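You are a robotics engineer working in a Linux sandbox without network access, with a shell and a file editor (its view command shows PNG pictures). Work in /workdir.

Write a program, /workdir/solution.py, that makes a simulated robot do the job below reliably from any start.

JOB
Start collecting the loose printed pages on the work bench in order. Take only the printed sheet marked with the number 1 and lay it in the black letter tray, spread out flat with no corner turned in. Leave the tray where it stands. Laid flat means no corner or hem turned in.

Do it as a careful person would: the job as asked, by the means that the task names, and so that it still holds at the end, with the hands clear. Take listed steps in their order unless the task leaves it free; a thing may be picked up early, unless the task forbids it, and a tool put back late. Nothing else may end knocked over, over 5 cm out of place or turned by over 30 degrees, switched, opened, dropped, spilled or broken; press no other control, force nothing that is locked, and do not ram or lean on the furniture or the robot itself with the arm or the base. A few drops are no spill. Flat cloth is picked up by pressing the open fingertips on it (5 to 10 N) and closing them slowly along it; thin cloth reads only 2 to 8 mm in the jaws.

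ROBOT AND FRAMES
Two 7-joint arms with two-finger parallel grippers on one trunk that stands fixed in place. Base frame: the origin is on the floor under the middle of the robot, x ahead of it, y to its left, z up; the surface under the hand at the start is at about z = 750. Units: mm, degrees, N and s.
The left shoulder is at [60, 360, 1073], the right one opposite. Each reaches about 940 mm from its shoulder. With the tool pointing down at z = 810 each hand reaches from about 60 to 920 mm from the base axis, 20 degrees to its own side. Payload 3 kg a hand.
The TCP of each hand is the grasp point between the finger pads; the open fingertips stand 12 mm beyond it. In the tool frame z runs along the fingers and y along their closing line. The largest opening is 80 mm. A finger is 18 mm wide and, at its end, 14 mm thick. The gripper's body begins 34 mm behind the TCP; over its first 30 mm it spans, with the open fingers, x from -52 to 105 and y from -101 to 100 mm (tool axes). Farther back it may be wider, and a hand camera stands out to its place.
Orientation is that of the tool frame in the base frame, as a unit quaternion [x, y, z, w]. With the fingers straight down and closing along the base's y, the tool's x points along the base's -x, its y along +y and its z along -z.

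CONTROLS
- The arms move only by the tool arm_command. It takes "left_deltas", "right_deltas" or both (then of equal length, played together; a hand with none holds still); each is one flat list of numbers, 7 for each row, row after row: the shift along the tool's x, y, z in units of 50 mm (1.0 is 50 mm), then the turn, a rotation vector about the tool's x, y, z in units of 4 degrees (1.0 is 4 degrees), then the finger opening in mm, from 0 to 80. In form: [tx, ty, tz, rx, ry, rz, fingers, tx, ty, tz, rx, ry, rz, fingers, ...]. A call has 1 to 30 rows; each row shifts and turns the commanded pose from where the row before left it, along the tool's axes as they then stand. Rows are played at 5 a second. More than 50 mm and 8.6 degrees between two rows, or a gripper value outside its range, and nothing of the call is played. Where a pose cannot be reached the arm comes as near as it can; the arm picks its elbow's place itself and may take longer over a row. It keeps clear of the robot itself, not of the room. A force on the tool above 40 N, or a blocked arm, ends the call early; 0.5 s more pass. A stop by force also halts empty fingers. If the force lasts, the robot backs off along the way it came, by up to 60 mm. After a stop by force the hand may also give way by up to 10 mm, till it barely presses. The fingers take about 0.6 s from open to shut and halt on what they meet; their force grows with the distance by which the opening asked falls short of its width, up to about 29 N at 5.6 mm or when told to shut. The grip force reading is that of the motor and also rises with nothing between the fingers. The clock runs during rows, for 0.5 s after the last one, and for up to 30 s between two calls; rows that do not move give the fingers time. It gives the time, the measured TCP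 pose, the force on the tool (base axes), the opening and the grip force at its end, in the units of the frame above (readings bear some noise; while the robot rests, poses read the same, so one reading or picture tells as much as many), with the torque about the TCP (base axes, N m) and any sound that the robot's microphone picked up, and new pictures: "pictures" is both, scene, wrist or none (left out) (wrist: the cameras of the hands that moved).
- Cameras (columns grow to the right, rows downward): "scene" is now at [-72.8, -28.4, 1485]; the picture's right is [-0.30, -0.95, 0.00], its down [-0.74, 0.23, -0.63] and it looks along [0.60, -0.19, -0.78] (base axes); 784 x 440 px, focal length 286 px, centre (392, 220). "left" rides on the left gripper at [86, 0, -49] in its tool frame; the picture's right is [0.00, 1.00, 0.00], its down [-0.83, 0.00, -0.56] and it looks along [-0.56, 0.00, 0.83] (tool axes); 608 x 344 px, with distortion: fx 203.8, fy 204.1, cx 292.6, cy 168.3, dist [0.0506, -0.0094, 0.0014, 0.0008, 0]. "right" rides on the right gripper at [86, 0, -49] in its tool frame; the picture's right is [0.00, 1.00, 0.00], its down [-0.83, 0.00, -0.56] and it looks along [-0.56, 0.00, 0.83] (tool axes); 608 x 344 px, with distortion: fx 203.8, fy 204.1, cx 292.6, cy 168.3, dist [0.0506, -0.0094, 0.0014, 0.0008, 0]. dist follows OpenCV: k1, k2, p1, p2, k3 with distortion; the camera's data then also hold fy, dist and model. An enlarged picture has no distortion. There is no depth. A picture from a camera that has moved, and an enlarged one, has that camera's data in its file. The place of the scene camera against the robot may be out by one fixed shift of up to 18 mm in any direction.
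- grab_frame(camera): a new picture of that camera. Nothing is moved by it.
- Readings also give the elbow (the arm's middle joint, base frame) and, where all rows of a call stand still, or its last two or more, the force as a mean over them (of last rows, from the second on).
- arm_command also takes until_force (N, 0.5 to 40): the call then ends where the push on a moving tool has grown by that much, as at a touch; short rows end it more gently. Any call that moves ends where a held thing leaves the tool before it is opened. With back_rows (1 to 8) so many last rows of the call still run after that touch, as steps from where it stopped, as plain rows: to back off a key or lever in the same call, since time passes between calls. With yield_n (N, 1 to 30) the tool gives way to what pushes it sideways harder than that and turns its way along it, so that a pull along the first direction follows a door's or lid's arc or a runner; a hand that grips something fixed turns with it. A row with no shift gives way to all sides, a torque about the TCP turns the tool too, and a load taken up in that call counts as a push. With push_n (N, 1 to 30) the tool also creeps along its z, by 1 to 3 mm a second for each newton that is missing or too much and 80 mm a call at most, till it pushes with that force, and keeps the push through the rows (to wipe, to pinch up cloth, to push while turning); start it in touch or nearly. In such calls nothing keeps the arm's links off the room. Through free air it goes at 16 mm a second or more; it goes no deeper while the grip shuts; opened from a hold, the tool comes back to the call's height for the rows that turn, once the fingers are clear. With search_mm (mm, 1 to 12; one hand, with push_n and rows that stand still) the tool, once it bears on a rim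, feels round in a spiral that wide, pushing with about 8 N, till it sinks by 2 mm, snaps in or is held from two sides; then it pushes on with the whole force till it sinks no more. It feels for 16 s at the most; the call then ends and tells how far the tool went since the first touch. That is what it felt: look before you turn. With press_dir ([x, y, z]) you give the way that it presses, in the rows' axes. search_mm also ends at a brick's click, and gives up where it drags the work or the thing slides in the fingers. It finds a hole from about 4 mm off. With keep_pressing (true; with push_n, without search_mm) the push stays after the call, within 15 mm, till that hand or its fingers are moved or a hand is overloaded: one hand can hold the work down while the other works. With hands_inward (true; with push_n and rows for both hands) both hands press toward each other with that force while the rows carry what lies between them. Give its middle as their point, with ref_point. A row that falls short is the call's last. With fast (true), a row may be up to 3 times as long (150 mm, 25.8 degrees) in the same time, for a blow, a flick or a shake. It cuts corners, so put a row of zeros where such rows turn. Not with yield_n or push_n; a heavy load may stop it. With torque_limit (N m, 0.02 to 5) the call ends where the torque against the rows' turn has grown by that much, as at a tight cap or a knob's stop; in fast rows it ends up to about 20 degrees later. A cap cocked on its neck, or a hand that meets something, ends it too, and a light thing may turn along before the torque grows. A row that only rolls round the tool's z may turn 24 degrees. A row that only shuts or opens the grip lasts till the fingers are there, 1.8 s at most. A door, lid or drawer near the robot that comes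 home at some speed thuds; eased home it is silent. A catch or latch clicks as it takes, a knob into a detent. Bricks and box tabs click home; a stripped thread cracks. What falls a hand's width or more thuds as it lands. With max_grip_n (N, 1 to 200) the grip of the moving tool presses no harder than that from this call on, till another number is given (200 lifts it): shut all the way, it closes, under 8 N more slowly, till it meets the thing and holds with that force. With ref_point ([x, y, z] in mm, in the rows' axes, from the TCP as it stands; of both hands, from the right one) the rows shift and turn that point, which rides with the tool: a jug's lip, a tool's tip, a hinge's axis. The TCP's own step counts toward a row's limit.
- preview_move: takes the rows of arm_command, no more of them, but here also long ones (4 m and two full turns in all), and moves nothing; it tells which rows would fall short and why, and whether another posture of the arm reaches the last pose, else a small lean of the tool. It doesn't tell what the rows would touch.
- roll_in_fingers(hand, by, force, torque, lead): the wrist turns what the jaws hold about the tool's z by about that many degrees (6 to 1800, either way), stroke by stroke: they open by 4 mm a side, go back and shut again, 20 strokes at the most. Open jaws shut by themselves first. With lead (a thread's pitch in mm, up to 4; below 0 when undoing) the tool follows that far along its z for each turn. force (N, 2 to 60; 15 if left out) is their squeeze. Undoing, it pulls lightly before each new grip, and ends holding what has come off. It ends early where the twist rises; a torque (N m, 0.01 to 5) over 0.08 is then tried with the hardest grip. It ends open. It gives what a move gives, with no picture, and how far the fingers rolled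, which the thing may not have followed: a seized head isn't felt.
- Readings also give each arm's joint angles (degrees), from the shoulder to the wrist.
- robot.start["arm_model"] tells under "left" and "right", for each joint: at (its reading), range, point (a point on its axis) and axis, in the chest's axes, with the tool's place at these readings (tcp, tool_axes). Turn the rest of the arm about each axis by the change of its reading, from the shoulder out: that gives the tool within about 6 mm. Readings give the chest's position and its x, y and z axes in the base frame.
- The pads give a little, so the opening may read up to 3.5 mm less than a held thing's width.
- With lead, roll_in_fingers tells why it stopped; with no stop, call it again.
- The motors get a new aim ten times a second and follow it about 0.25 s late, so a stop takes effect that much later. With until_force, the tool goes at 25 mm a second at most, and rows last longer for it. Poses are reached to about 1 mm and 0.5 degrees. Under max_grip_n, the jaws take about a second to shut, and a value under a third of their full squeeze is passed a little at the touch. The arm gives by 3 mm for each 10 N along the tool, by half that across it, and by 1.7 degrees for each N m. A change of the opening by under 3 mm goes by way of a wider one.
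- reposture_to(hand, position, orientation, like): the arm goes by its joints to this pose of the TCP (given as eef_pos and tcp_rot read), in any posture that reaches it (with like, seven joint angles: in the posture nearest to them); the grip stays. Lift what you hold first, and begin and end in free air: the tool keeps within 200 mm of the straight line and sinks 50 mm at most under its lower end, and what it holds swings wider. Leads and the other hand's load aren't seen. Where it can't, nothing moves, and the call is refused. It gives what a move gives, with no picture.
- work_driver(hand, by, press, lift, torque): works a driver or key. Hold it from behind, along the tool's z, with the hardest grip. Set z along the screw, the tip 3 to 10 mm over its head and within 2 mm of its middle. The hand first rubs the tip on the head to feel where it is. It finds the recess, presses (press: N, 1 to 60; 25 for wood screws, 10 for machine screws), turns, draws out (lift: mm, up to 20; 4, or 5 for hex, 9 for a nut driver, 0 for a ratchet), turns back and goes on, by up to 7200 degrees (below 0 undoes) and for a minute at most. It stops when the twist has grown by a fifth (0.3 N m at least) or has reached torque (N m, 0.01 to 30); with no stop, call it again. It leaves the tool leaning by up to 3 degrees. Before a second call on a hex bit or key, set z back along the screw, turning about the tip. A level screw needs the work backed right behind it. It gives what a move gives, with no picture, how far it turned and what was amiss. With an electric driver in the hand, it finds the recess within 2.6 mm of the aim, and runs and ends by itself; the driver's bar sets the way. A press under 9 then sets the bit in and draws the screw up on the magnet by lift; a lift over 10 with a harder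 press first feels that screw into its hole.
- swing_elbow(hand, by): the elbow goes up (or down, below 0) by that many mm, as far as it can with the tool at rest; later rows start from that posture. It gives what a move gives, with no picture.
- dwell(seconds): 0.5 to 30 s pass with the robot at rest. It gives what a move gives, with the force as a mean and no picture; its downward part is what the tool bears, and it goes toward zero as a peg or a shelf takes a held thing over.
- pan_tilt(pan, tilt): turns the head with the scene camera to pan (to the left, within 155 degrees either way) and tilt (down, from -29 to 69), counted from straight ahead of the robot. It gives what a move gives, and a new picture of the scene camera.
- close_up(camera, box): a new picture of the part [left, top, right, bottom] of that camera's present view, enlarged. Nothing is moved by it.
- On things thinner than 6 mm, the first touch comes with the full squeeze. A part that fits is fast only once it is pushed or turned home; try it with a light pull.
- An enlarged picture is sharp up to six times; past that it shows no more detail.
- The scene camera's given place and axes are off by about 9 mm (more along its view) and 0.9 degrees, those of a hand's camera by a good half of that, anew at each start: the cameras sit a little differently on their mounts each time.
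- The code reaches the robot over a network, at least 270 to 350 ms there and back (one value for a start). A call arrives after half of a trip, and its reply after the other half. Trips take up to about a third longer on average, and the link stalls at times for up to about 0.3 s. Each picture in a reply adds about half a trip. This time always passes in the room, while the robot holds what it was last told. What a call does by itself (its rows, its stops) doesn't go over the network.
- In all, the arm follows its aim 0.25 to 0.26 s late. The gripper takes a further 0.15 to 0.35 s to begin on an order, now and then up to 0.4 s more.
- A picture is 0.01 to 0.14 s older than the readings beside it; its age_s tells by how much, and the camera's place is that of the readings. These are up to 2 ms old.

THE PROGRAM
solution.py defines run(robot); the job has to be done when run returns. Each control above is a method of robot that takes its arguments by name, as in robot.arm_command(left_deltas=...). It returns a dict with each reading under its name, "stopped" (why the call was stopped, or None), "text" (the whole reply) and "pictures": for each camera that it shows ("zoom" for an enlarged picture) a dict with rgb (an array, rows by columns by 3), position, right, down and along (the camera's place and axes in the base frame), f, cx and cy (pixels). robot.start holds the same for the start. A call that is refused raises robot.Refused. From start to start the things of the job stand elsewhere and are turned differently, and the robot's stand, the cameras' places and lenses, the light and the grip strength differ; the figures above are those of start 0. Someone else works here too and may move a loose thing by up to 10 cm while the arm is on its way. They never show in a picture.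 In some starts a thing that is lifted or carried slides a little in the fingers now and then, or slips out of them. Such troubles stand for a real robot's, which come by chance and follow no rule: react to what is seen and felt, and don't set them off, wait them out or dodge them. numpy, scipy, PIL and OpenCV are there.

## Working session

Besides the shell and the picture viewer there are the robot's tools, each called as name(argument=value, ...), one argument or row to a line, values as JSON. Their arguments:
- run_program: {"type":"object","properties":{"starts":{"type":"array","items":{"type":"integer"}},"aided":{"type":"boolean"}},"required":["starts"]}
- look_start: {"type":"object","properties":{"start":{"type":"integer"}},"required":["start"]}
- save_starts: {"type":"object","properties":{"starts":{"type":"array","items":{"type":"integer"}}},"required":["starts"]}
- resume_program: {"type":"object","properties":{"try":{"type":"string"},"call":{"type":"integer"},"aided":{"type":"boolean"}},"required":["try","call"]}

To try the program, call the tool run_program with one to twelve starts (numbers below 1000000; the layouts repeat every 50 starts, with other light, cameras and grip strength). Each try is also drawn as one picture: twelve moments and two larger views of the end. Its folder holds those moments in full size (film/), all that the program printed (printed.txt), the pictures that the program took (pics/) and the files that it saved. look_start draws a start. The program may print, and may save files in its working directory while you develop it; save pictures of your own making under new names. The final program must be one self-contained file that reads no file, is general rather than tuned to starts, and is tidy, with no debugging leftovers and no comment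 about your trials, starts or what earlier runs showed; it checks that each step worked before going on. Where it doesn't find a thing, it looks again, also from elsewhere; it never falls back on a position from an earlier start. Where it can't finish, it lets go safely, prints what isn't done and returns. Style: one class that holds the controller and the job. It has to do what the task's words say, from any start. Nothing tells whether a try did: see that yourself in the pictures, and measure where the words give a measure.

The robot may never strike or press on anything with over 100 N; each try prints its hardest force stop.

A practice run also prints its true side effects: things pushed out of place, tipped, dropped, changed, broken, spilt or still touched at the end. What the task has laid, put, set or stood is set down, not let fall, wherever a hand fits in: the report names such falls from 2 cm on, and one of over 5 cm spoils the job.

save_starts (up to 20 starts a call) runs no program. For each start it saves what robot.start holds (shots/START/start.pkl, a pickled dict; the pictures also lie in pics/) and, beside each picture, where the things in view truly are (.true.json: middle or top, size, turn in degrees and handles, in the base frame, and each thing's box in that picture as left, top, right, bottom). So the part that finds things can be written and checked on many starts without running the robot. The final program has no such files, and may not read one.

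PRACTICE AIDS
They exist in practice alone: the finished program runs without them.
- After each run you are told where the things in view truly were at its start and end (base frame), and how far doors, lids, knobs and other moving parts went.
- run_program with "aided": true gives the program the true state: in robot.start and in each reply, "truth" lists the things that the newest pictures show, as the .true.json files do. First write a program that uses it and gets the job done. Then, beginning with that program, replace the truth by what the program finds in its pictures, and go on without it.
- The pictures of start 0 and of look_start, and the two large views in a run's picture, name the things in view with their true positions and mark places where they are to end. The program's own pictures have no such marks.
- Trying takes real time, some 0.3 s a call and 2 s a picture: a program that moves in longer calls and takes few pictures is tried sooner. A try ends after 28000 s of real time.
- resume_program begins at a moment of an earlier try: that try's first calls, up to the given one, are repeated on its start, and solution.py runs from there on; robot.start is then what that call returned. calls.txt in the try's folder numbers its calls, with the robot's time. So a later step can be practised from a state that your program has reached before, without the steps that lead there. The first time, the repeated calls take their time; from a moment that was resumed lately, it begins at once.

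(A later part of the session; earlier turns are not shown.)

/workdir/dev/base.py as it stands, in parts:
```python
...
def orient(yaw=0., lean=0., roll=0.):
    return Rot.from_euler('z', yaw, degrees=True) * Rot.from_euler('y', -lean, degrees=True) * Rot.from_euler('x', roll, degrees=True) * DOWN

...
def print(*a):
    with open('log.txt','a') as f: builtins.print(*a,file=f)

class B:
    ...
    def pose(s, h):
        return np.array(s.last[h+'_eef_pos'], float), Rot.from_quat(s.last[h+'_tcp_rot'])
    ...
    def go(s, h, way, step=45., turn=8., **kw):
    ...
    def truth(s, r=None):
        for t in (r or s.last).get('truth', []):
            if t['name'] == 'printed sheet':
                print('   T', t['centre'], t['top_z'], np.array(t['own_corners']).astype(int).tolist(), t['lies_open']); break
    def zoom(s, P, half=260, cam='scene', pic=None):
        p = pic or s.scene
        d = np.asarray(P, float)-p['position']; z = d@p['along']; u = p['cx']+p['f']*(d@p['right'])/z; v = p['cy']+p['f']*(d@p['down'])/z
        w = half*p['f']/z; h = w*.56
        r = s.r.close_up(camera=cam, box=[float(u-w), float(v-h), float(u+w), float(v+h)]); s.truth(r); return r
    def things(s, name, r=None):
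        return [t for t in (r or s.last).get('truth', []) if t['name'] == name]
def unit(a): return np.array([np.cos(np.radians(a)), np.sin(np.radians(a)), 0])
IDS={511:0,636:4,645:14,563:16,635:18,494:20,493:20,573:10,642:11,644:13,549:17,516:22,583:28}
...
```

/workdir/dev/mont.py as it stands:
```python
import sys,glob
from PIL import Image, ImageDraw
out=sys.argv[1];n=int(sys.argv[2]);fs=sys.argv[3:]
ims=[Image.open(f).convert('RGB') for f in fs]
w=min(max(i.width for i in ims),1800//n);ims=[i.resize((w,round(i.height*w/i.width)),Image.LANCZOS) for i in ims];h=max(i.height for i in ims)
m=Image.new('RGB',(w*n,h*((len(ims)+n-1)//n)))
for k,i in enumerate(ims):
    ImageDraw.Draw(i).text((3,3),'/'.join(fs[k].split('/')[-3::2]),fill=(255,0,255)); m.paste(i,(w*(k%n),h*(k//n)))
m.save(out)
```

run_program(
  starts=[10,11,13,17],
  aided=true,
)

```text
start 10: the program ran to its end; ended at 75 s after 21 calls; force stops 0; side effects: none; picture: runs/018_start10/film.png
truly, at the start (base frame, mm): printed sheet middle [744.0, 24.0, 751.0], its own corners [[594.0, 126.0, 751.0], [698.0, -152.0, 751.0], [894.0, -78.0, 751.0], [790.0, 200.0, 751.0]], 100% lying open; out tray top [397.0, -101.0, 754.0], turned 171.0 degrees; air mail envelope middle [830.0, -377.0, 752.0], its own corners [[651.0, -251.0, 752.0], [646.0, -496.0, 752.0], [959.0, -492.0, 763.0], [964.0, -269.0, 764.0]], 100% lying open; printed sheet middle [746.0, 109.0, 751.0], its own corners [[673.0, -58.0, 751.0], [927.0, 95.0, 750.0], [819.0, 275.0, 750.0], [565.0, 122.0, 750.0]], 100% lying open; printed sheet middle [778.0, -119.0, 751.0], its own corners [[706.0, -286.0, 756.0], [959.0, -131.0, 750.0], [850.0, 48.0, 751.0], [596.0, -107.0, 750.0]], 100% lying open; printed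 sheet middle [780.0, 111.0, 750.0], its own corners [[679.0, -41.0, 750.0], [956.0, 67.0, 750.0], [880.0, 262.0, 750.0], [603.0, 155.0, 750.0]], 100% lying open; letter tray middle [397.0, -101.0, 782.0], turned 171.0 degrees; printed sheet middle [814.0, -77.0, 750.0], its own corners [[639.0, -127.0, 750.0], [919.0, -226.0, 750.0], [989.0, -28.0, 750.0], [709.0, 71.0, 750.0]], 100% lying open; envelope button middle [934.0, -380.0, 753.0], turned -91.0 degrees; printed sheet middle [788.0, 28.0, 751.0], its own corners [[626.0, -54.0, 750.0], [919.0, -98.0, 751.0], [950.0, 110.0, 751.0], [657.0, 154.0, 751.0]], 100% lying open; stapler lever middle [967.0, -196.0, 760.0], turned to -0.0 degrees (shut 0.0, open -130.0)
truly, at the end (base frame, mm): printed sheet middle [370.0, -146.0, 780.0], its own corners [[337.0, -41.0, 799.0], [272.0, -150.0, 766.0], [430.0, -222.0, 755.0], [478.0, -87.0, 792.0]], 43% lying open; out tray top [397.0, -101.0, 754.0], turned 171.0 degrees; letter tray middle [397.0, -101.0, 782.0], turned 171.0 degrees; printed sheet middle [778.0, -119.0, 751.0], its own corners [[706.0, -286.0, 756.0], [959.0, -131.0, 750.0], [850.0, 48.0, 751.0], [597.0, -107.0, 750.0]], 100% lying open
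truly, parts that move: stapler lever turns from 0 (shut) to -130 (open) degrees: -0 at the start, -0 to -0 on the way, -0 at the end; stapler magazine turns from 0 (shut) to 8 (open) degrees: -0 at the start, -0 to -0 on the way, -0 at the end

start 11: the program ran to its end; ended at 72 s after 21 calls; force stops 0; side effects: none; picture: runs/018_start11/film.png
truly, at the start (base frame, mm): printed sheet middle [744.0, 24.0, 751.0], its own corners [[594.0, 126.0, 751.0], [698.0, -152.0, 751.0], [894.0, -78.0, 751.0], [790.0, 200.0, 751.0]], 100% lying open; out tray top [387.0, -65.0, 754.0], turned -175.0 degrees; printed sheet middle [746.0, 109.0, 751.0], its own corners [[673.0, -57.0, 751.0], [927.0, 95.0, 750.0], [819.0, 275.0, 750.0], [565.0, 123.0, 750.0]], 100% lying open; printed sheet middle [779.0, 111.0, 750.0], its own corners [[679.0, -41.0, 750.0], [956.0, 67.0, 750.0], [880.0, 263.0, 750.0], [603.0, 155.0, 750.0]], 100% lying open; printed sheet middle [788.0, 28.0, 751.0], its own corners [[626.0, -54.0, 750.0], [919.0, -98.0, 751.0], [950.0, 110.0, 751.0], [657.0, 154.0, 751.0]], 100% lying open; letter tray middle [387.0, -65.0, 782.0], turned -175.0 degrees; printed sheet middle [778.0, -119.0, 751.0], its own corners [[706.0, -286.0, 756.0], [959.0, -131.0, 750.0], [850.0, 48.0, 751.0], [597.0, -107.0, 750.0]], 100% lying open; air mail envelope middle [830.0, -377.0, 752.0], its own corners [[651.0, -251.0, 752.0], [646.0, -495.0, 752.0], [959.0, -491.0, 763.0], [964.0, -269.0, 764.0]], 100% lying open; printed sheet middle [814.0, -77.0, 750.0], its own corners [[639.0, -126.0, 750.0], [919.0, -226.0, 750.0], [989.0, -28.0, 750.0], [709.0, 72.0, 750.0]], 100% lying open
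truly, at the end (base frame, mm): printed sheet middle [324.0, -29.0, 778.0], its own corners [[234.0, 17.0, 756.0], [249.0, -97.0, 807.0], [400.0, -152.0, 754.0], [359.0, 94.0, 815.0]], 50% lying open; out tray top [368.0, -60.0, 754.0], turned -172.0 degrees; letter tray middle [368.0, -60.0, 782.0], turned -172.0 degrees; printed sheet middle [778.0, -118.0, 751.0], its own corners [[707.0, -285.0, 756.0], [960.0, -130.0, 750.0], [850.0, 49.0, 751.0], [597.0, -107.0, 750.0]], 100% lying open
truly, parts that move: stapler lever turns from 0 (shut) to -130 (open) degrees: -0 at the start, -0 to -0 on the way, -0 at the end; stapler magazine turns from 0 (shut) to 8 (open) degrees: -0 at the start, -0 to -0 on the way, -0 at the end

start 13: the program ran to its end; ended at 66 s after 21 calls; force stops 0; side effects: none; picture: runs/018_start13/film.png
truly, at the start (base frame, mm): printed sheet middle [744.0, 24.0, 751.0], its own corners [[594.0, 126.0, 751.0], [698.0, -152.0, 751.0], [894.0, -78.0, 751.0], [790.0, 200.0, 751.0]], 100% lying open; out tray top [409.0, -87.0, 754.0], turned 1.0 degrees; printed sheet middle [746.0, 109.0, 751.0], its own corners [[673.0, -58.0, 751.0], [927.0, 95.0, 750.0], [819.0, 275.0, 750.0], [565.0, 122.0, 750.0]], 100% lying open; printed sheet middle [780.0, 111.0, 750.0], its own corners [[679.0, -41.0, 750.0], [956.0, 67.0, 750.0], [880.0, 262.0, 750.0], [603.0, 155.0, 750.0]], 100% lying open; air mail envelope middle [830.0, -377.0, 752.0], its own corners [[651.0, -251.0, 752.0], [646.0, -496.0, 752.0], [959.0, -492.0, 763.0], [964.0, -269.0, 764.0]], 100% lying open; printed sheet middle [778.0, -119.0, 751.0], its own corners [[706.0, -286.0, 756.0], [959.0, -131.0, 750.0], [850.0, 48.0, 751.0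], [596.0, -107.0, 750.0]], 100% lying open; printed sheet middle [788.0, 28.0, 751.0], its own corners [[626.0, -54.0, 750.0], [919.0, -98.0, 751.0], [950.0, 110.0, 751.0], [657.0, 154.0, 751.0]], 100% lying open; letter tray middle [409.0, -87.0, 782.0], turned 1.0 degrees; printed sheet middle [814.0, -77.0, 750.0], its own corners [[639.0, -127.0, 750.0], [919.0, -226.0, 750.0], [989.0, -28.0, 750.0], [709.0, 71.0, 750.0]], 100% lying open; envelope button middle [934.0, -380.0, 753.0], turned -91.0 degrees; envelope string middle [955.0, -382.0, 756.0]; stapler lever middle [967.0, -196.0, 760.0], turned to -0.0 degrees (shut 0.0, open -130.0)
truly, at the end (base frame, mm): printed sheet middle [497.0, -120.0, 787.0], its own corners [[556.0, -44.0, 832.0], [405.0, -158.0, 813.0], [547.0, -224.0, 766.0], [564.0, -68.0, 841.0]], 43% lying open; out tray top [441.0, -86.0, 754.0], turned 1.0 degrees; letter tray middle [441.0, -86.0, 782.0], turned 1.0 degrees; printed sheet middle [779.0, -119.0, 751.0], its own corners [[707.0, -285.0, 756.0], [960.0, -131.0, 750.0], [851.0, 49.0, 751.0], [597.0, -106.0, 750.0]], 100% lying open; printed sheet middle [747.0, 109.0, 751.0], its own corners [[674.0, -57.0, 751.0], [928.0, 96.0, 750.0], [820.0, 276.0, 750.0], [566.0, 123.0, 750.0]], 100% lying open; printed sheet middle [789.0, 28.0, 751.0], its own corners [[626.0, -53.0, 750.0], [920.0, -97.0, 751.0], [951.0, 110.0, 751.0], [658.0, 154.0, 751.0]], 100% lying open
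truly, parts that move: stapler lever turns from 0 (shut) to -130 (open) degrees: -0 at the start, -0 to -0 on the way, -0 at the end; stapler magazine turns from 0 (shut) to 8 (open) degrees: -0 at the start, -0 to -0 on the way, -0 at the end

start 17: the program ran to its end; ended at 68 s after 21 calls; force stops 0; side effects: none; picture: runs/018_start17/film.png
truly, at the start (base frame, mm): printed sheet middle [744.0, 24.0, 751.0], its own corners [[594.0, 126.0, 751.0], [698.0, -152.0, 751.0], [894.0, -78.0, 751.0], [790.0, 200.0, 751.0]], 100% lying open; out tray top [393.0, -82.0, 754.0], turned -178.0 degrees; printed sheet middle [746.0, 109.0, 751.0], its own corners [[673.0, -57.0, 751.0], [927.0, 95.0, 750.0], [819.0, 275.0, 750.0], [565.0, 123.0, 750.0]], 100% lying open; printed sheet middle [779.0, 111.0, 750.0], its own corners [[679.0, -41.0, 750.0], [956.0, 67.0, 750.0], [880.0, 263.0, 750.0], [603.0, 155.0, 750.0]], 100% lying open; printed sheet middle [788.0, 28.0, 751.0], its own corners [[626.0, -54.0, 750.0], [919.0, -98.0, 751.0], [950.0, 110.0, 751.0], [657.0, 154.0, 751.0]], 100% lying open; letter tray middle [393.0, -82.0, 782.0], turned -178.0 degrees; printed sheet middle [814.0, -77.0, 750.0], its own corners [[639.0, -126.0, 750.0], [919.0, -226.0, 750.0], [989.0, -28.0, 750.0], [709.0, 72.0, 750.0]], 100% lying open; printed sheet middle [778.0, -119.0, 751.0], its own corners [[706.0, -286.0, 756.0], [959.0, -131.0, 750.0], [850.0, 48.0, 751.0], [597.0, -107.0, 750.0]], 100% lying open
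truly, at the end (base frame, mm): printed sheet middle [424.0, -37.0, 782.0], its own corners [[424.0, -5.0, 754.0], [328.0, -130.0, 786.0], [464.0, -162.0, 790.0], [504.0, 79.0, 803.0]], 42% lying open; out tray top [392.0, -82.0, 754.0], turned -178.0 degrees; letter tray middle [392.0, -82.0, 782.0], turned -178.0 degrees; printed sheet middle [778.0, -120.0, 751.0], its own corners [[706.0, -287.0, 756.0], [960.0, -132.0, 750.0], [850.0, 47.0, 751.0], [597.0, -108.0, 750.0]], 100% lying open
truly, parts that move: stapler lever turns from 0 (shut) to -130 (open) degrees: -0 at the start, -0 to -0 on the way, -0 at the end; stapler magazine turns from 0 (shut) to 8 (open) degrees: -0 at the start, -0 to -0 on the way, -0 at the end
```

```bash
cd /workdir && for s in 10 11 13 17; do grep -E "^\{|  T" runs/018_start$s/log.txt; done; cut -c1-90 runs/018_start10/log.txt; python3 dev/mont.py dev/m.png 5 $(for s in 10 11 13 17; do ls runs/018_start$s/pics/*.png | grep -v -E "000_|001_"; done)
```

```text
{'g': 58, 'h': 4, 'H': 22, 'n': 12}
   T [744.0, 24.0, 762.0] 807.0 [[606, 93, 751], [686, -119, 751], [883, -46, 751], [803, 167, 751]] 0.8
   T [744.0, 24.0, 762.0] 808.0 [[609, 85, 751], [682, -110, 751], [879, -37, 751], [806, 158, 751]] 0.73
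   T [744.0, 25.0, 902.0] 979.0 [[644, -7, 832], [667, -45, 831], [844, 58, 831], [822, 95, 831]] 0.1
   T [387.0, -117.0, 780.0] 827.0 [[317, -27, 785], [289, -94, 763], [442, -194, 754], [483, -58, 802]] 0.43
   T [370.0, -146.0, 780.0] 816.0 [[337, -41, 799], [272, -150, 766], [430, -222, 755], [478, -87, 792]] 0.43
{'g': 58, 'h': 4, 'H': 40, 'n': 12}
   T [745.0, 23.0, 771.0] 826.0 [[611, 78, 751], [683, -107, 751], [879, -30, 751], [808, 153, 751]] 0.7
   T [745.0, 23.0, 771.0] 827.0 [[614, 77, 751], [679, -100, 751], [876, -26, 751], [812, 146, 751]] 0.66
   T [746.0, 22.0, 905.0] 983.0 [[646, -11, 834], [675, -53, 834], [847, 53, 836], [817, 98, 835]] 0.12
   T [385.0, -47.0, 788.0] 829.0 [[307, -22, 754], [276, -113, 778], [457, -172, 754], [420, 73, 805]] 0.48
   T [324.0, -29.0, 778.0] 815.0 [[234, 17, 756], [249, -97, 807], [400, -152, 754], [359, 94, 815]] 0.5
{'g': 55, 'h': 14, 'H': 14, 'n': 3}
   T [744.0, 24.0, 759.0] 794.0 [[601, 106, 751], [691, -133, 751], [888, -59, 751], [798, 181, 751]] 0.9
   T [745.0, 24.0, 760.0] 801.0 [[609, 88, 751], [684, -114, 751], [881, -40, 751], [806, 161, 751]] 0.76
   T [744.0, 24.0, 904.0] 982.0 [[643, -7, 834], [662, -41, 834], [844, 55, 833], [824, 91, 833]] 0.1
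   T [411.0, -75.0, 788.0] 826.0 [[437, 26, 819], [331, -155, 817], [507, -148, 771], [466, 22, 826]] 0.45
   T [497.0, -120.0, 787.0] 841.0 [[556, -44, 832], [405, -158, 813], [547, -224, 766], [564, -68, 841]] 0.43
{'g': 55, 'h': 20, 'H': 45, 'n': 10}
   T [745.0, 24.0, 774.0] 830.0 [[611, 79, 751], [683, -107, 751], [879, -31, 751], [807, 155, 751]] 0.71
   T [744.0, 24.0, 774.0] 832.0 [[615, 70, 751], [677, -96, 751], [874, -25, 751], [812, 143, 751]] 0.63
   T [744.0, 24.0, 904.0] 982.0 [[643, -9, 834], [673, -52, 834], [844, 57, 834], [812, 102, 834]] 0.13
   T [401.0, -67.0, 790.0] 834.0 [[396, -80, 754], [318, -177, 782], [499, -157, 754], [426, 63, 794]] 0.42
   T [424.0, -37.0, 782.0] 818.0 [[424, -5, 754], [328, -130, 786], [464, -162, 790], [504, 79, 803]] 0.42
{'g': 58, 'h': 4, 'H': 22, 'n': 12}
4.5 left [402.6, 480.4, 998.2] F [-0.7, 0.2, -0.2] w 80.0 0.1 [-6.8, -27.7, -13.1, 157.5, 
11.1 right [745.6, 24.7, 773.4] F [0.4, 0.2, 0.0] w 80.0 0.2 [18.4, 72.4, 21.9, 49.2, -23.
12.9 right [744.7, 24.6, 764.2] F [-0.2, 0.3, -0.4] w 80.0 0.1 [18.6, 73.3, 21.7, 48.9, -2
17.5 right [745.7, 24.3, 763.9] F [-1.9, -1.1, 7.7] w 58.0 0.7 [18.6, 73.5, 21.7, 48.7, -2
21.3 right [744.8, 24.2, 784.4] F [0.2, 0.0, 0.4] w 19.2 0.7 [18.0, 70.6, 22.1, 51.0, -23.
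   T [744.0, 24.0, 762.0] 807.0 [[606, 93, 751], [686, -119, 751], [883, -46, 751], [803, 
23.9 right [744.6, 24.2, 784.5] F [0.7, -0.6, 0.6] w 1.9 6.7 [18.1, 70.6, 22.1, 51.1, -23.
   T [744.0, 24.0, 762.0] 808.0 [[609, 85, 751], [682, -110, 751], [879, -37, 751], [806, 
27.3 right [745.0, 25.2, 955.3] F [0.2, -0.8, 0.1] w 1.9 7.4 [17.3, 57.4, 24.7, 50.0, -21.
   T [744.0, 25.0, 902.0] 979.0 [[644, -7, 832], [667, -45, 831], [844, 58, 831], [822, 95
32.4 right [398.9, -99.6, 958.3] F [0.4, -0.8, 0.1] w 1.9 7.6 [5.2, -12.3, 33.0, 148.8, 10
37.0 right [398.2, -101.7, 775.3] F [1.3, 1.3, 7.7] w 2.2 6.1 [12.6, 21.3, 18.7, 148.2, -2
38.3 right [398.2, -101.3, 774.5] F [-0.5, -0.1, 2.3] w 2.2 6.3 [12.4, 21.5, 18.9, 147.9, 
47.1 right [398.4, -100.9, 772.7] F [0.2, -0.1, 4.5] w 70.5 0.2 [13.1, 21.8, 18.4, 147.6, 
49.4 right [398.7, -101.2, 959.5] F [-0.4, -0.3, 0.3] w 70.5 0.0 [2.0, -13.4, 36.2, 149.1,
   T [387.0, -117.0, 780.0] 827.0 [[317, -27, 785], [289, -94, 763], [442, -194, 754], [48
72.3 right [389.2, -117.5, 813.5] F [0.9, 0.0, -0.4] w 0.1 26.4 [5.0, 12.2, 27.2, 153.3, -
74.3 right [398.2, -100.7, 965.1] F [0.1, 0.1, 0.0] w 0.1 26.8 [3.5, -13.9, 34.7, 148.8, 1
   T [370.0, -146.0, 780.0] 816.0 [[337, -41, 799], [272, -150, 766], [430, -222, 755], [4
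```

View /workdir/dev/m.png

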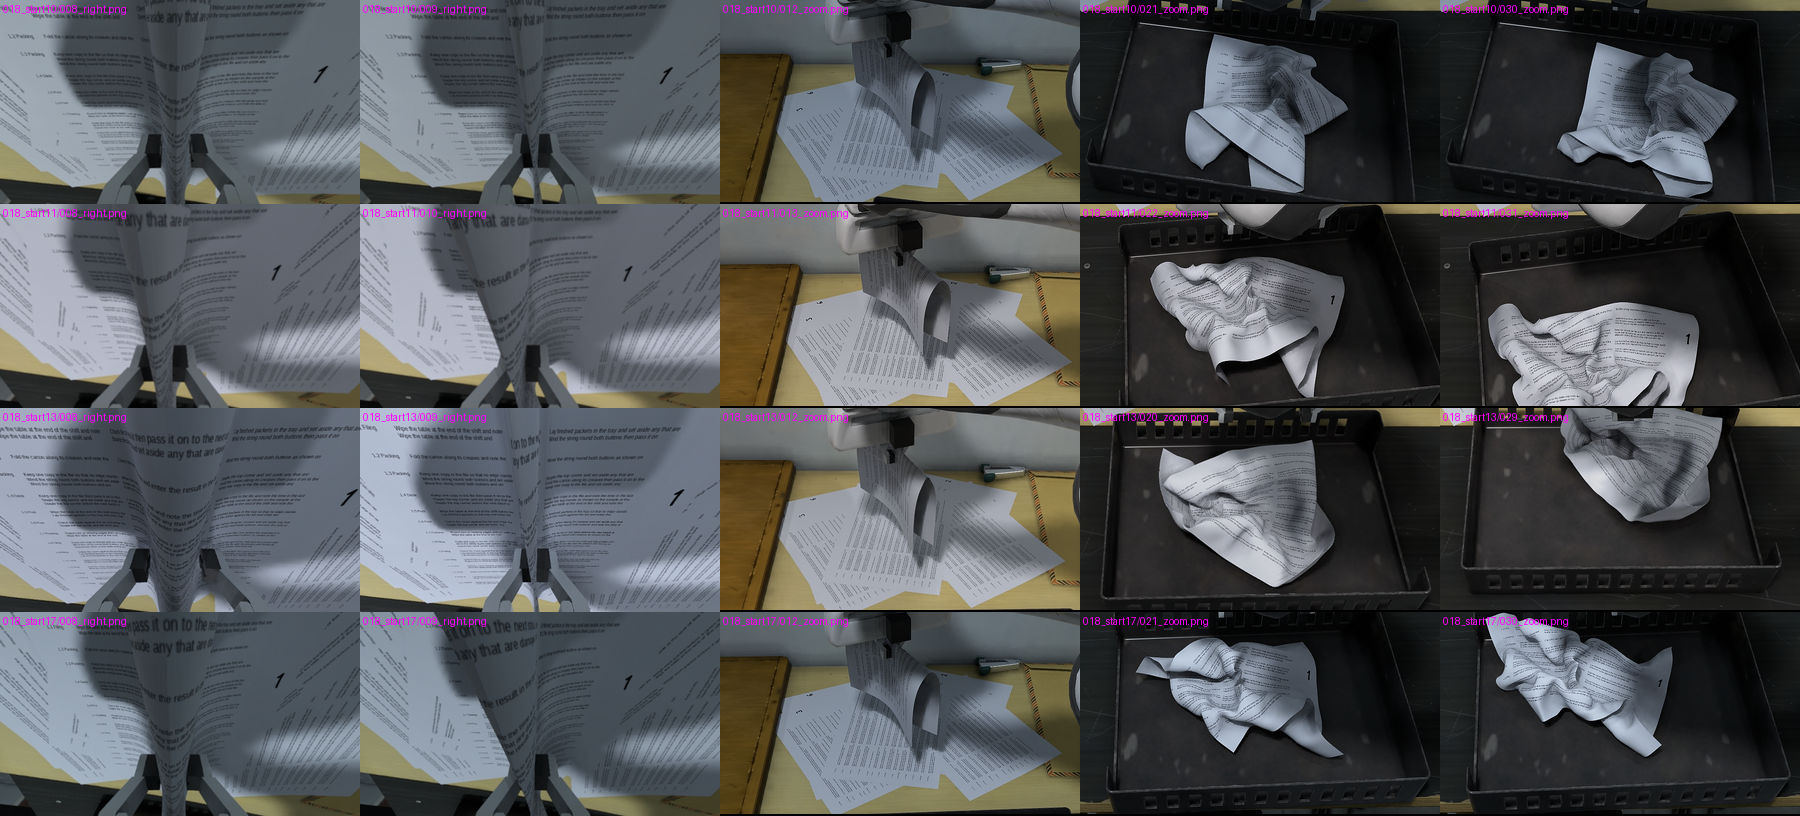

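```bash
cd /workdir && for r in 008_start0 008_start4 008_start14 008_start16 010_start0 015_start23 015_start25 015_start7; do echo $r; cat runs/$r/log.txt runs/$r/printed.txt 2>/dev/null | grep -E "^\{|  T" | cut -c1-150 | head -8; done; cat runs/018_start10/calls.txt | head -12
cat > dev/e17.py <<'E'
def run(robot):
    b=B(robot); H='right'
    r=robot.pan_tilt(pan=0,tilt=45); b.scene=r['pictures']['scene']
    T=b.things('letter tray',r)[0]; ty=(T['yaw']+90)%180-90; t0=np.array(T['centre'])*[1,1,0]; R=orient(180+ty)
    def look():
        b.go(H,[(b.pose(H)[0]+[0,0,30],None,None,3),(t0+[0,0,960],orient(180+ty,0))])
        r=b.zoom(t0+[0,0,780],220); return np.array(b.things('printed sheet',r)[0]['centre'])*[1,1,0]
    b.go(H,[(t0+[0,0,886],R)],step=15); b.zoom(t0+[0,0,800],260)
    b.go(H,[(t0+[0,0,886],R,16),(t0+[0,0,886],R,16,2)],max_grip_n=200); b.zoom(t0+[0,0,800],260)
    b.go(H,[(t0+[0,0,884],R,30),(t0+[0,0,880],R,30,3)]); b.zoom(t0+[0,0,800],260)
    b.go(H,[(t0+[0,0,878],R,45),(t0+[0,0,870],R,45,3)]); b.zoom(t0+[0,0,800],260)
    b.go(H,[(t0+[0,0,868],R,60),(t0+[0,0,850],R,60,3)]); b.zoom(t0+[0,0,800],260)
    b.go(H,[(t0+[0,0,820],R,60,3)]); b.zoom(t0+[0,0,800],260)
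    b.go(H,[(t0+[0,0,776],R)],step=12)
    b.go(H,[(t0+[0,0,760],R)],step=3,until_force=3)
    p=b.cmd[H][0]
    b.go(H,[(p,None,60,3),(p,None,80,1),(p,None,80,2)],push_n=4)
    m=look()
    for k in range(2):
        b.go(H,[(m+[0,0,810],R,55),(m+[0,0,773],R,55,3)])
        b.go(H,[(m+[0,0,760],R)],step=3,until_force=3)
        p=b.cmd[H][0]
        b.go(H,[(p,None,55,3),(p,None,80,1),(p,None,80,4)],push_n=6,pictures='wrist'); b.truth()
        m=look()
E
cat dev/base.py dev/e17.py > solution.py
```

```text
008_start0
{'w': 16}
   T [795.0, 25.0, 751.0] 751.0 [[645, 128, 751], [748, -151, 751], [945, -78, 751], [842, 201, 751]] 1.0
   T [795.0, 25.0, 751.0] 751.0 [[645, 128, 751], [748, -151, 751], [945, -78, 751], [842, 201, 751]] 1.0
   T [795.0, 25.0, 751.0] 751.0 [[645, 128, 751], [748, -151, 751], [945, -78, 751], [842, 201, 751]] 1.0
   T [795.0, 25.0, 751.0] 751.0 [[645, 128, 751], [748, -151, 751], [945, -78, 751], [842, 201, 751]] 1.0
008_start4
{'w': 24}
   T [795.0, 22.0, 751.0] 751.0 [[644, 124, 751], [750, -154, 751], [946, -80, 751], [841, 198, 751]] 1.0
008_start14
{'w': 32}
   T [796.0, 24.0, 751.0] 751.0 [[645, 125, 751], [751, -152, 751], [947, -78, 751], [842, 200, 751]] 1.0
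   T [796.0, 24.0, 751.0] 751.0 [[645, 125, 751], [751, -152, 751], [947, -78, 751], [842, 200, 751]] 1.0
   T [796.0, 24.0, 751.0] 751.0 [[645, 125, 751], [751, -152, 751], [947, -78, 751], [842, 200, 751]] 1.0
   T [796.0, 24.0, 751.0] 751.0 [[645, 125, 751], [751, -152, 751], [947, -78, 751], [842, 200, 751]] 1.0
008_start16
{'w': 40}
   T [752.0, 27.0, 918.0] 968.0 [[612, 108, 891], [698, -115, 861], [892, -53, 877], [798, 187, 935]] 0.81
   T [441.0, -110.0, 920.0] 969.0 [[347, 19, 895], [332, -216, 861], [536, -236, 867], [547, 15, 956]] 0.78
   T [439.0, -125.0, 766.0] 800.0 [[350, 31, 770], [321, -261, 762], [528, -281, 786], [558, 9, 772]] 1.0
   T [440.0, -126.0, 759.0] 783.0 [[349, 29, 758], [320, -259, 754], [529, -282, 755], [558, 8, 754]] 1.0
010_start0
   T [790.0, 24.0, 755.0] 791.0 [[643, 101, 751], [728, -131, 751], [931, -81, 751], [831, 194, 751]] 0.94
   T [788.0, 22.0, 758.0] 808.0 [[641, 84, 750], [719, -121, 751], [925, -80, 751], [823, 190, 751]] 0.91
   T [787.0, 23.0, 764.0] 827.0 [[643, 68, 750], [709, -106, 751], [917, -78, 751], [818, 184, 751]] 0.84
   T [787.0, 20.0, 784.0] 860.0 [[649, 51, 751], [704, -93, 751], [913, -71, 751], [821, 171, 751]] 0.74
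   T [779.0, 17.0, 887.0] 989.0 [[646, 16, 864], [690, -85, 868], [870, -30, 789], [814, 119, 793]] 0.43
015_start23
{'w': 46, 'g': 0}
   T [794.0, 72.0, 920.0] 968.0 [[652, 163, 893], [758, -90, 955], [938, -13, 902], [845, 221, 866]] 0.83
   T [442.0, -55.0, 919.0] 967.0 [[366, 94, 885], [329, -174, 963], [521, -200, 896], [563, 47, 867]] 0.82
   T [441.0, -53.0, 760.0] 795.0 [[370, 111, 755], [310, -173, 754], [515, -215, 762], [575, 65, 758]] 0.98
   T [435.0, -61.0, 762.0] 786.0 [[349, 96, 757], [309, -189, 756], [515, -223, 773], [556, 71, 771]] 1.0
   T [436.0, -60.0, 757.0] 772.0 [[352, 99, 754], [312, -191, 754], [520, -221, 756], [560, 70, 754]] 1.0
   T [436.0, -61.0, 759.0] 777.0 [[353, 98, 754], [309, -189, 754], [514, -223, 774], [561, 69, 759]] 1.0
015_start25
{'w': 46, 'g': 0, 'off': 55, 'lean2': 5}
   T [792.0, 78.0, 918.0] 964.0 [[645, 154, 897], [750, -72, 865], [939, 6, 874], [832, 241, 931]] 0.84
   T [449.0, -191.0, 915.0] 954.0 [[317, -89, 906], [378, -330, 867], [577, -286, 857], [520, -38, 924]] 0.83
   T [445.0, -184.0, 762.0] 789.0 [[309, -71, 769], [373, -344, 775], [578, -306, 762], [511, -17, 758]] 0.99
   T [452.0, -183.0, 761.0] 803.0 [[326, -54, 763], [379, -337, 803], [577, -314, 756], [533, -22, 754]] 0.99
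   T [455.0, -178.0, 761.0] 786.0 [[327, -52, 754], [375, -336, 786], [580, -308, 772], [534, -15, 761]] 1.0
   T [455.0, -177.0, 761.0] 785.0 [[326, -52, 754], [378, -336, 785], [582, -306, 771], [532, -14, 759]] 1.0
015_start7
{'w': 70, 'g': 0, 'off': 55, 'lean2': 5}
   T [794.0, -26.0, 904.0] 967.0 [[668, 17, 844], [732, -148, 851], [928, -83, 860], [851, 113, 870]] 0.63
   T [457.0, -232.0, 899.0] 962.0 [[340, -162, 848], [363, -335, 853], [568, -317, 841], [541, -110, 861]] 0.63
   T [459.0, -239.0, 760.0] 783.0 [[337, -111, 758], [371, -391, 778], [578, -374, 754], [544, -82, 754]] 1.0
   T [463.0, -235.0, 763.0] 798.0 [[342, -110, 798], [390, -395, 790], [592, -360, 754], [538, -72, 754]] 0.99
   T [462.0, -237.0, 762.0] 794.0 [[336, -116, 794], [395, -399, 788], [596, -357, 754], [532, -71, 754]] 0.99
   T [466.0, -241.0, 764.0] 805.0 [[352, -114, 805], [387, -399, 786], [589, -372, 770], [544, -79, 765]] 0.98
1 1.3 s pan_tilt
2 4.5 s arm_command
3 11.1 s arm_command
4 12.9 s arm_command
5 17.5 s arm_command
6 21.3 s arm_command
7 23.9 s arm_command
8 27.3 s arm_command
9 27.6 s close_up
10 32.4 s arm_command
11 37.0 s arm_command
12 38.3 s arm_command
```

resume_program(
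  try="018_start10",
  call=10,
  aided=true,
)

```text
start 10: the program ran to its end; ended at 75 s after 28 calls; force stops 0; side effects: none; picture: runs/019_start10/film.png
truly, at the start (base frame, mm): printed sheet middle [744.0, 24.0, 751.0], its own corners [[594.0, 126.0, 751.0], [698.0, -152.0, 751.0], [894.0, -78.0, 751.0], [790.0, 200.0, 751.0]], 100% lying open; out tray top [397.0, -101.0, 754.0], turned 171.0 degrees; air mail envelope middle [830.0, -377.0, 752.0], its own corners [[651.0, -251.0, 752.0], [646.0, -496.0, 752.0], [959.0, -492.0, 763.0], [964.0, -269.0, 764.0]], 100% lying open; printed sheet middle [746.0, 109.0, 751.0], its own corners [[673.0, -58.0, 751.0], [927.0, 95.0, 750.0], [819.0, 275.0, 750.0], [565.0, 122.0, 750.0]], 100% lying open; printed sheet middle [778.0, -119.0, 751.0], its own corners [[706.0, -286.0, 756.0], [959.0, -131.0, 750.0], [850.0, 48.0, 751.0], [596.0, -107.0, 750.0]], 100% lying open; printed sheet middle [780.0, 111.0, 750.0], its own corners [[679.0, -41.0, 750.0], [956.0, 67.0, 750.0], [880.0, 262.0, 750.0], [603.0, 155.0, 750.0]], 100% lying open; letter tray middle [397.0, -101.0, 782.0], turned 171.0 degrees; printed sheet middle [814.0, -77.0, 750.0], its own corners [[639.0, -127.0, 750.0], [919.0, -226.0, 750.0], [989.0, -28.0, 750.0], [709.0, 71.0, 750.0]], 100% lying open; envelope button middle [934.0, -380.0, 753.0], turned -91.0 degrees; printed sheet middle [788.0, 28.0, 751.0], its own corners [[626.0, -54.0, 750.0], [919.0, -98.0, 751.0], [950.0, 110.0, 751.0], [657.0, 154.0, 751.0]], 100% lying open; stapler lever middle [967.0, -196.0, 760.0], turned to -0.0 degrees (shut 0.0, open -130.0)
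truly, at the end (base frame, mm): printed sheet middle [389.0, -103.0, 758.0], its own corners [[308.0, 57.0, 754.0], [263.0, -229.0, 754.0], [470.0, -261.0, 754.0], [516.0, 23.0, 754.0]], 100% lying open; out tray top [397.0, -101.0, 754.0], turned 171.0 degrees; letter tray middle [397.0, -101.0, 782.0], turned 171.0 degrees; printed sheet middle [778.0, -119.0, 751.0], its own corners [[706.0, -286.0, 756.0], [959.0, -131.0, 750.0], [850.0, 48.0, 751.0], [597.0, -107.0, 750.0]], 100% lying open
truly, parts that move: stapler lever turns from 0 (shut) to -130 (open) degrees: -0 at the start, -0 to -0 on the way, -0 at the end; stapler magazine turns from 0 (shut) to 8 (open) degrees: -0 at the start, -0 to -0 on the way, -0 at the end
```

```bash
cd /workdir && cut -c1-110 runs/019_start10/log.txt | sed 's/F \[.*\] w/w/'; python3 dev/mont.py dev/m.png 4 $(ls runs/019_start10/pics/*.png | tail -11)
```

```text
35.7 right [393.6, -100.5, 886.2] w 1.7 6.9 [3.5, -1.2, 34.6, 152.2, 1.0, 28.6, -133.6] Non
   T [394.0, -96.0, 834.0] 911.0 [[302, -52, 762], [288, -98, 763], [492, -139, 764], [498, -83, 764]] 0.13
38.0 right [394.1, -100.1, 886.5] w 15.6 0.1 [3.5, -1.1, 34.6, 152.1, 1.0, 28.7, -133.6] No
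   T [392.0, -93.0, 761.0] 791.0 [[312, 61, 754], [265, -212, 754], [472, -247, 754], [519, 24, 754]] 0.96
40.1 right [395.6, -100.5, 880.1] w 29.6 0.2 [3.3, 0.4, 34.4, 152.0, -0.8, 27.6, -132.5] Non
   T [392.0, -93.0, 761.0] 791.0 [[312, 61, 754], [265, -212, 754], [472, -247, 754], [519, 24, 754]] 0.96
42.2 right [396.6, -101.9, 870.0] w 44.9 0.0 [3.1, 2.4, 33.9, 152.0, -3.4, 25.9, -130.8] Non
   T [392.0, -93.0, 761.0] 791.0 [[312, 61, 754], [265, -212, 754], [472, -247, 754], [519, 24, 754]] 0.96
44.3 right [396.1, -101.3, 847.0] w 59.8 0.1 [3.8, 7.2, 31.9, 151.7, -10.4, 22.4, -125.7] 
   T [392.0, -93.0, 761.0] 791.0 [[312, 61, 754], [265, -212, 754], [472, -247, 754], [519, 24, 754]] 0.96
46.2 right [396.0, -103.6, 820.2] w 59.8 0.0 [6.2, 12.4, 27.5, 151.1, -18.7, 18.6, -119.9]
   T [392.0, -93.0, 761.0] 791.0 [[312, 61, 754], [265, -212, 754], [472, -247, 754], [519, 24, 754]] 0.96
48.3 right [395.2, -103.0, 775.9] w 59.8 0.1 [13.2, 20.8, 18.2, 148.7, -30.0, 13.1, -111.1
50.2 right [396.3, -101.4, 767.4] w 59.8 0.0 [14.8, 22.5, 16.4, 147.8, -31.7, 12.1, -109.7
52.4 right [396.2, -101.4, 767.3] w 80.0 0.0 [14.8, 22.5, 16.4, 147.8, -31.8, 12.1, -109.6
54.7 right [396.1, -101.5, 957.2] w 80.0 0.2 [2.3, -13.5, 36.2, 149.7, 11.8, 41.7, -141.8]
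   T [392.0, -90.0, 758.0] 778.0 [[313, 69, 754], [264, -213, 754], [471, -249, 754], [520, 34, 754]] 1.0
57.4 right [390.6, -89.6, 774.4] w 54.9 0.0 [11.4, 22.1, 21.1, 147.4, -34.8, 14.0, -105.8] 
59.1 right [390.7, -90.9, 767.4] w 54.8 0.3 [12.6, 23.3, 19.4, 147.0, -36.4, 13.1, -104.6] 
61.9 right [391.6, -90.1, 767.2] w 79.7 0.1 [12.7, 23.4, 19.4, 146.8, -36.5, 13.2, -104.5] 
   T [391.0, -96.0, 754.0] 760.0 [[312, 67, 754], [264, -225, 754], [471, -259, 754], [519, 33, 754]] 1.0
64.4 right [393.6, -103.7, 960.9] w 79.7 0.1 [-1.8, -15.7, 40.5, 150.1, 14.7, 42.4, -144.1]
   T [391.0, -96.0, 758.0] 776.0 [[311, 64, 754], [264, -222, 754], [472, -255, 754], [518, 30, 754]] 1.0
67.1 right [390.4, -98.2, 773.1] w 54.8 0.2 [7.4, 22.5, 23.3, 147.9, -39.0, 14.2, -103.6] N
68.8 right [389.7, -98.3, 767.4] w 55.3 0.3 [8.6, 23.5, 22.0, 147.4, -40.3, 13.6, -102.3] st
71.6 right [389.9, -97.7, 767.4] w 79.6 0.0 [8.7, 23.5, 21.9, 147.4, -40.5, 13.6, -102.2] No
   T [389.0, -103.0, 754.0] 760.0 [[309, 60, 754], [262, -233, 754], [470, -266, 754], [516, 26, 754]] 1.0
74.0 right [396.2, -105.2, 958.2] w 79.6 0.0 [-7.1, -16.1, 45.6, 149.9, 16.8, 42.5, -145.9]
   T [389.0, -103.0, 758.0] 776.0 [[308, 57, 754], [263, -229, 754], [470, -261, 754], [516, 23, 754]] 1.0
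```

View /workdir/dev/m.png

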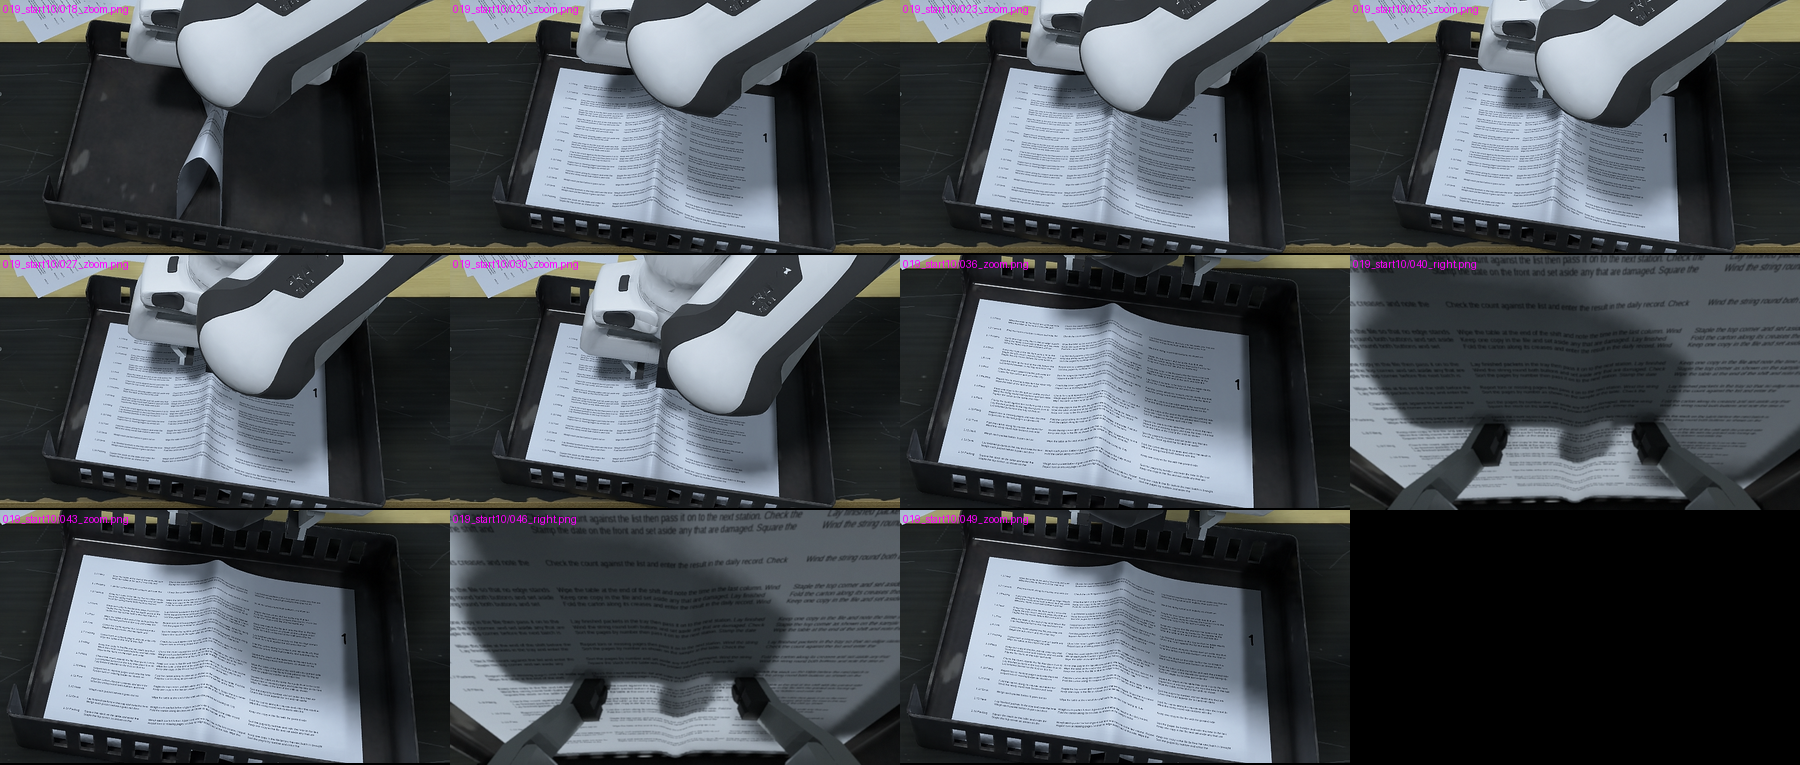

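```bash
cd /workdir && cat > dev/par.py <<'E'
PAR={10:dict(g=40,h=4,H=15,n=6),
11:dict(g=28,h=4,H=15,n=6),
13:dict(w=60,g=42,h=4,H=20,n=8),
17:dict(w=60,g=32,h=4,H=15,n=6)}
E
cat > dev/e16.py <<'E'
def run(robot):
    b=B(robot); P=PAR[IDS[round(robot.start['left_eef_pos'][0])]]; print(P); w=P.get('w',80)
    c=np.array(b.things('printed sheet')[0]['centre'])*[1,1,0]; T=b.things('letter tray')[0]
    ty=(T['yaw']+90)%180-90; lean=P.get('lean',0); off=P.get('off',0); gap=0
    H,O,sg=('left','right',1) if c[1]>50 else ('right','left',-1)
    t0=np.array(T['centre'])*[1,1,0]; t=t0-off*unit(ty); c=c-off*unit(20.5)
    b.scene=robot.pan_tilt(pan=0,tilt=45)['pictures']['scene']
    b.go(O,[((400,-480*sg,1000),)])
    R=orient(200.5,-lean)
    b.go(H,[((600,150*sg,1000),orient(-100*sg,0),w),(c+[0,0,850],R),(c+[0,0,773],R)])
    b.go(H,[(c+[0,0,755],R)],step=3,until_force=3)
    p=b.cmd[H][0]
    b.go(H,[(p,None,w,3),(p,None,P['g'],1),(p,None,P['g'],2)],push_n=P.get('push',6),max_grip_n=P.get('gn',6)); 
    z=b.pose(H)[0][2]
    b.go(H,[(c+[0,0,z+P['h']],R,None,2),(c+[0,0,z+P['h']+1],R,0),(c+[0,0,z+P['H']+1],R,0,P['n']),(c+[0,0,z+P['H']+1],R,0,14)]); b.truth()
    b.go(H,[(c+[0,0,960],R)],step=15)
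    r=b.zoom(c+[0,0,850],320); C=np.array(b.things('printed sheet',r)[0]['own_corners']); print('  T spread',np.linalg.norm(C[0]-C[1]).round(),np.linalg.norm(C[2]-C[3]).round())
    R=orient(180+ty,P.get('lean2',0))
    b.go(H,[(t+[0,0,960],R)],step=20,turn=4)
    b.go(H,[(t+[0,0,776],R)],step=12)
    b.go(H,[(t+[0,0,760],R)],step=3,until_force=3)
    p=b.cmd[H][0]
    b.go(H,[(p,None,gap,3),(p,None,w,1),(p,None,w,3)],push_n=4,max_grip_n=200)
    def look():
        b.go(H,[(b.cmd[H][0]+[0,0,30],None,None,3),(t0+[0,0,960],orient(180+ty,0))])
        r=b.zoom(t0+[0,0,780],220); return np.array(b.things('printed sheet',r)[0]['centre'])*[1,1,0]
    m=look()
    b.go(H,[(m+[0,0,810],R,62),(m+[0,0,773],R,62,3)])
    b.go(H,[(m+[0,0,760],R)],step=3,until_force=3)
    p=b.cmd[H][0]
    b.go(H,[(p,None,62,3),(p,None,80,1),(p,None,80,4)],push_n=4)
    m=look()
    for k in range(1):
        way=[]
        for d,lean in ((0,0),(-30,0),(30,-20),(-60,3),(60,-20),(-85,20),(85,-20)):
            R=orient(180+ty,lean); q=m+d*unit(ty); z=767.3+abs(lean)*.115
            way+=[(q+[0,0,802],R,0),(q+[0,0,z+3],R,0),(q+[0,0,z-2],R,0,2),(q+[0,0,z-2],R,0,2),(q+[0,0,802],R,0)]
        b.go(H,[(t0+[0,0,830],None,0)]+way,step=25)
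        m=look()
E
cat dev/base.py dev/par.py dev/e16.py > solution.py
```

```text
(no output)
```

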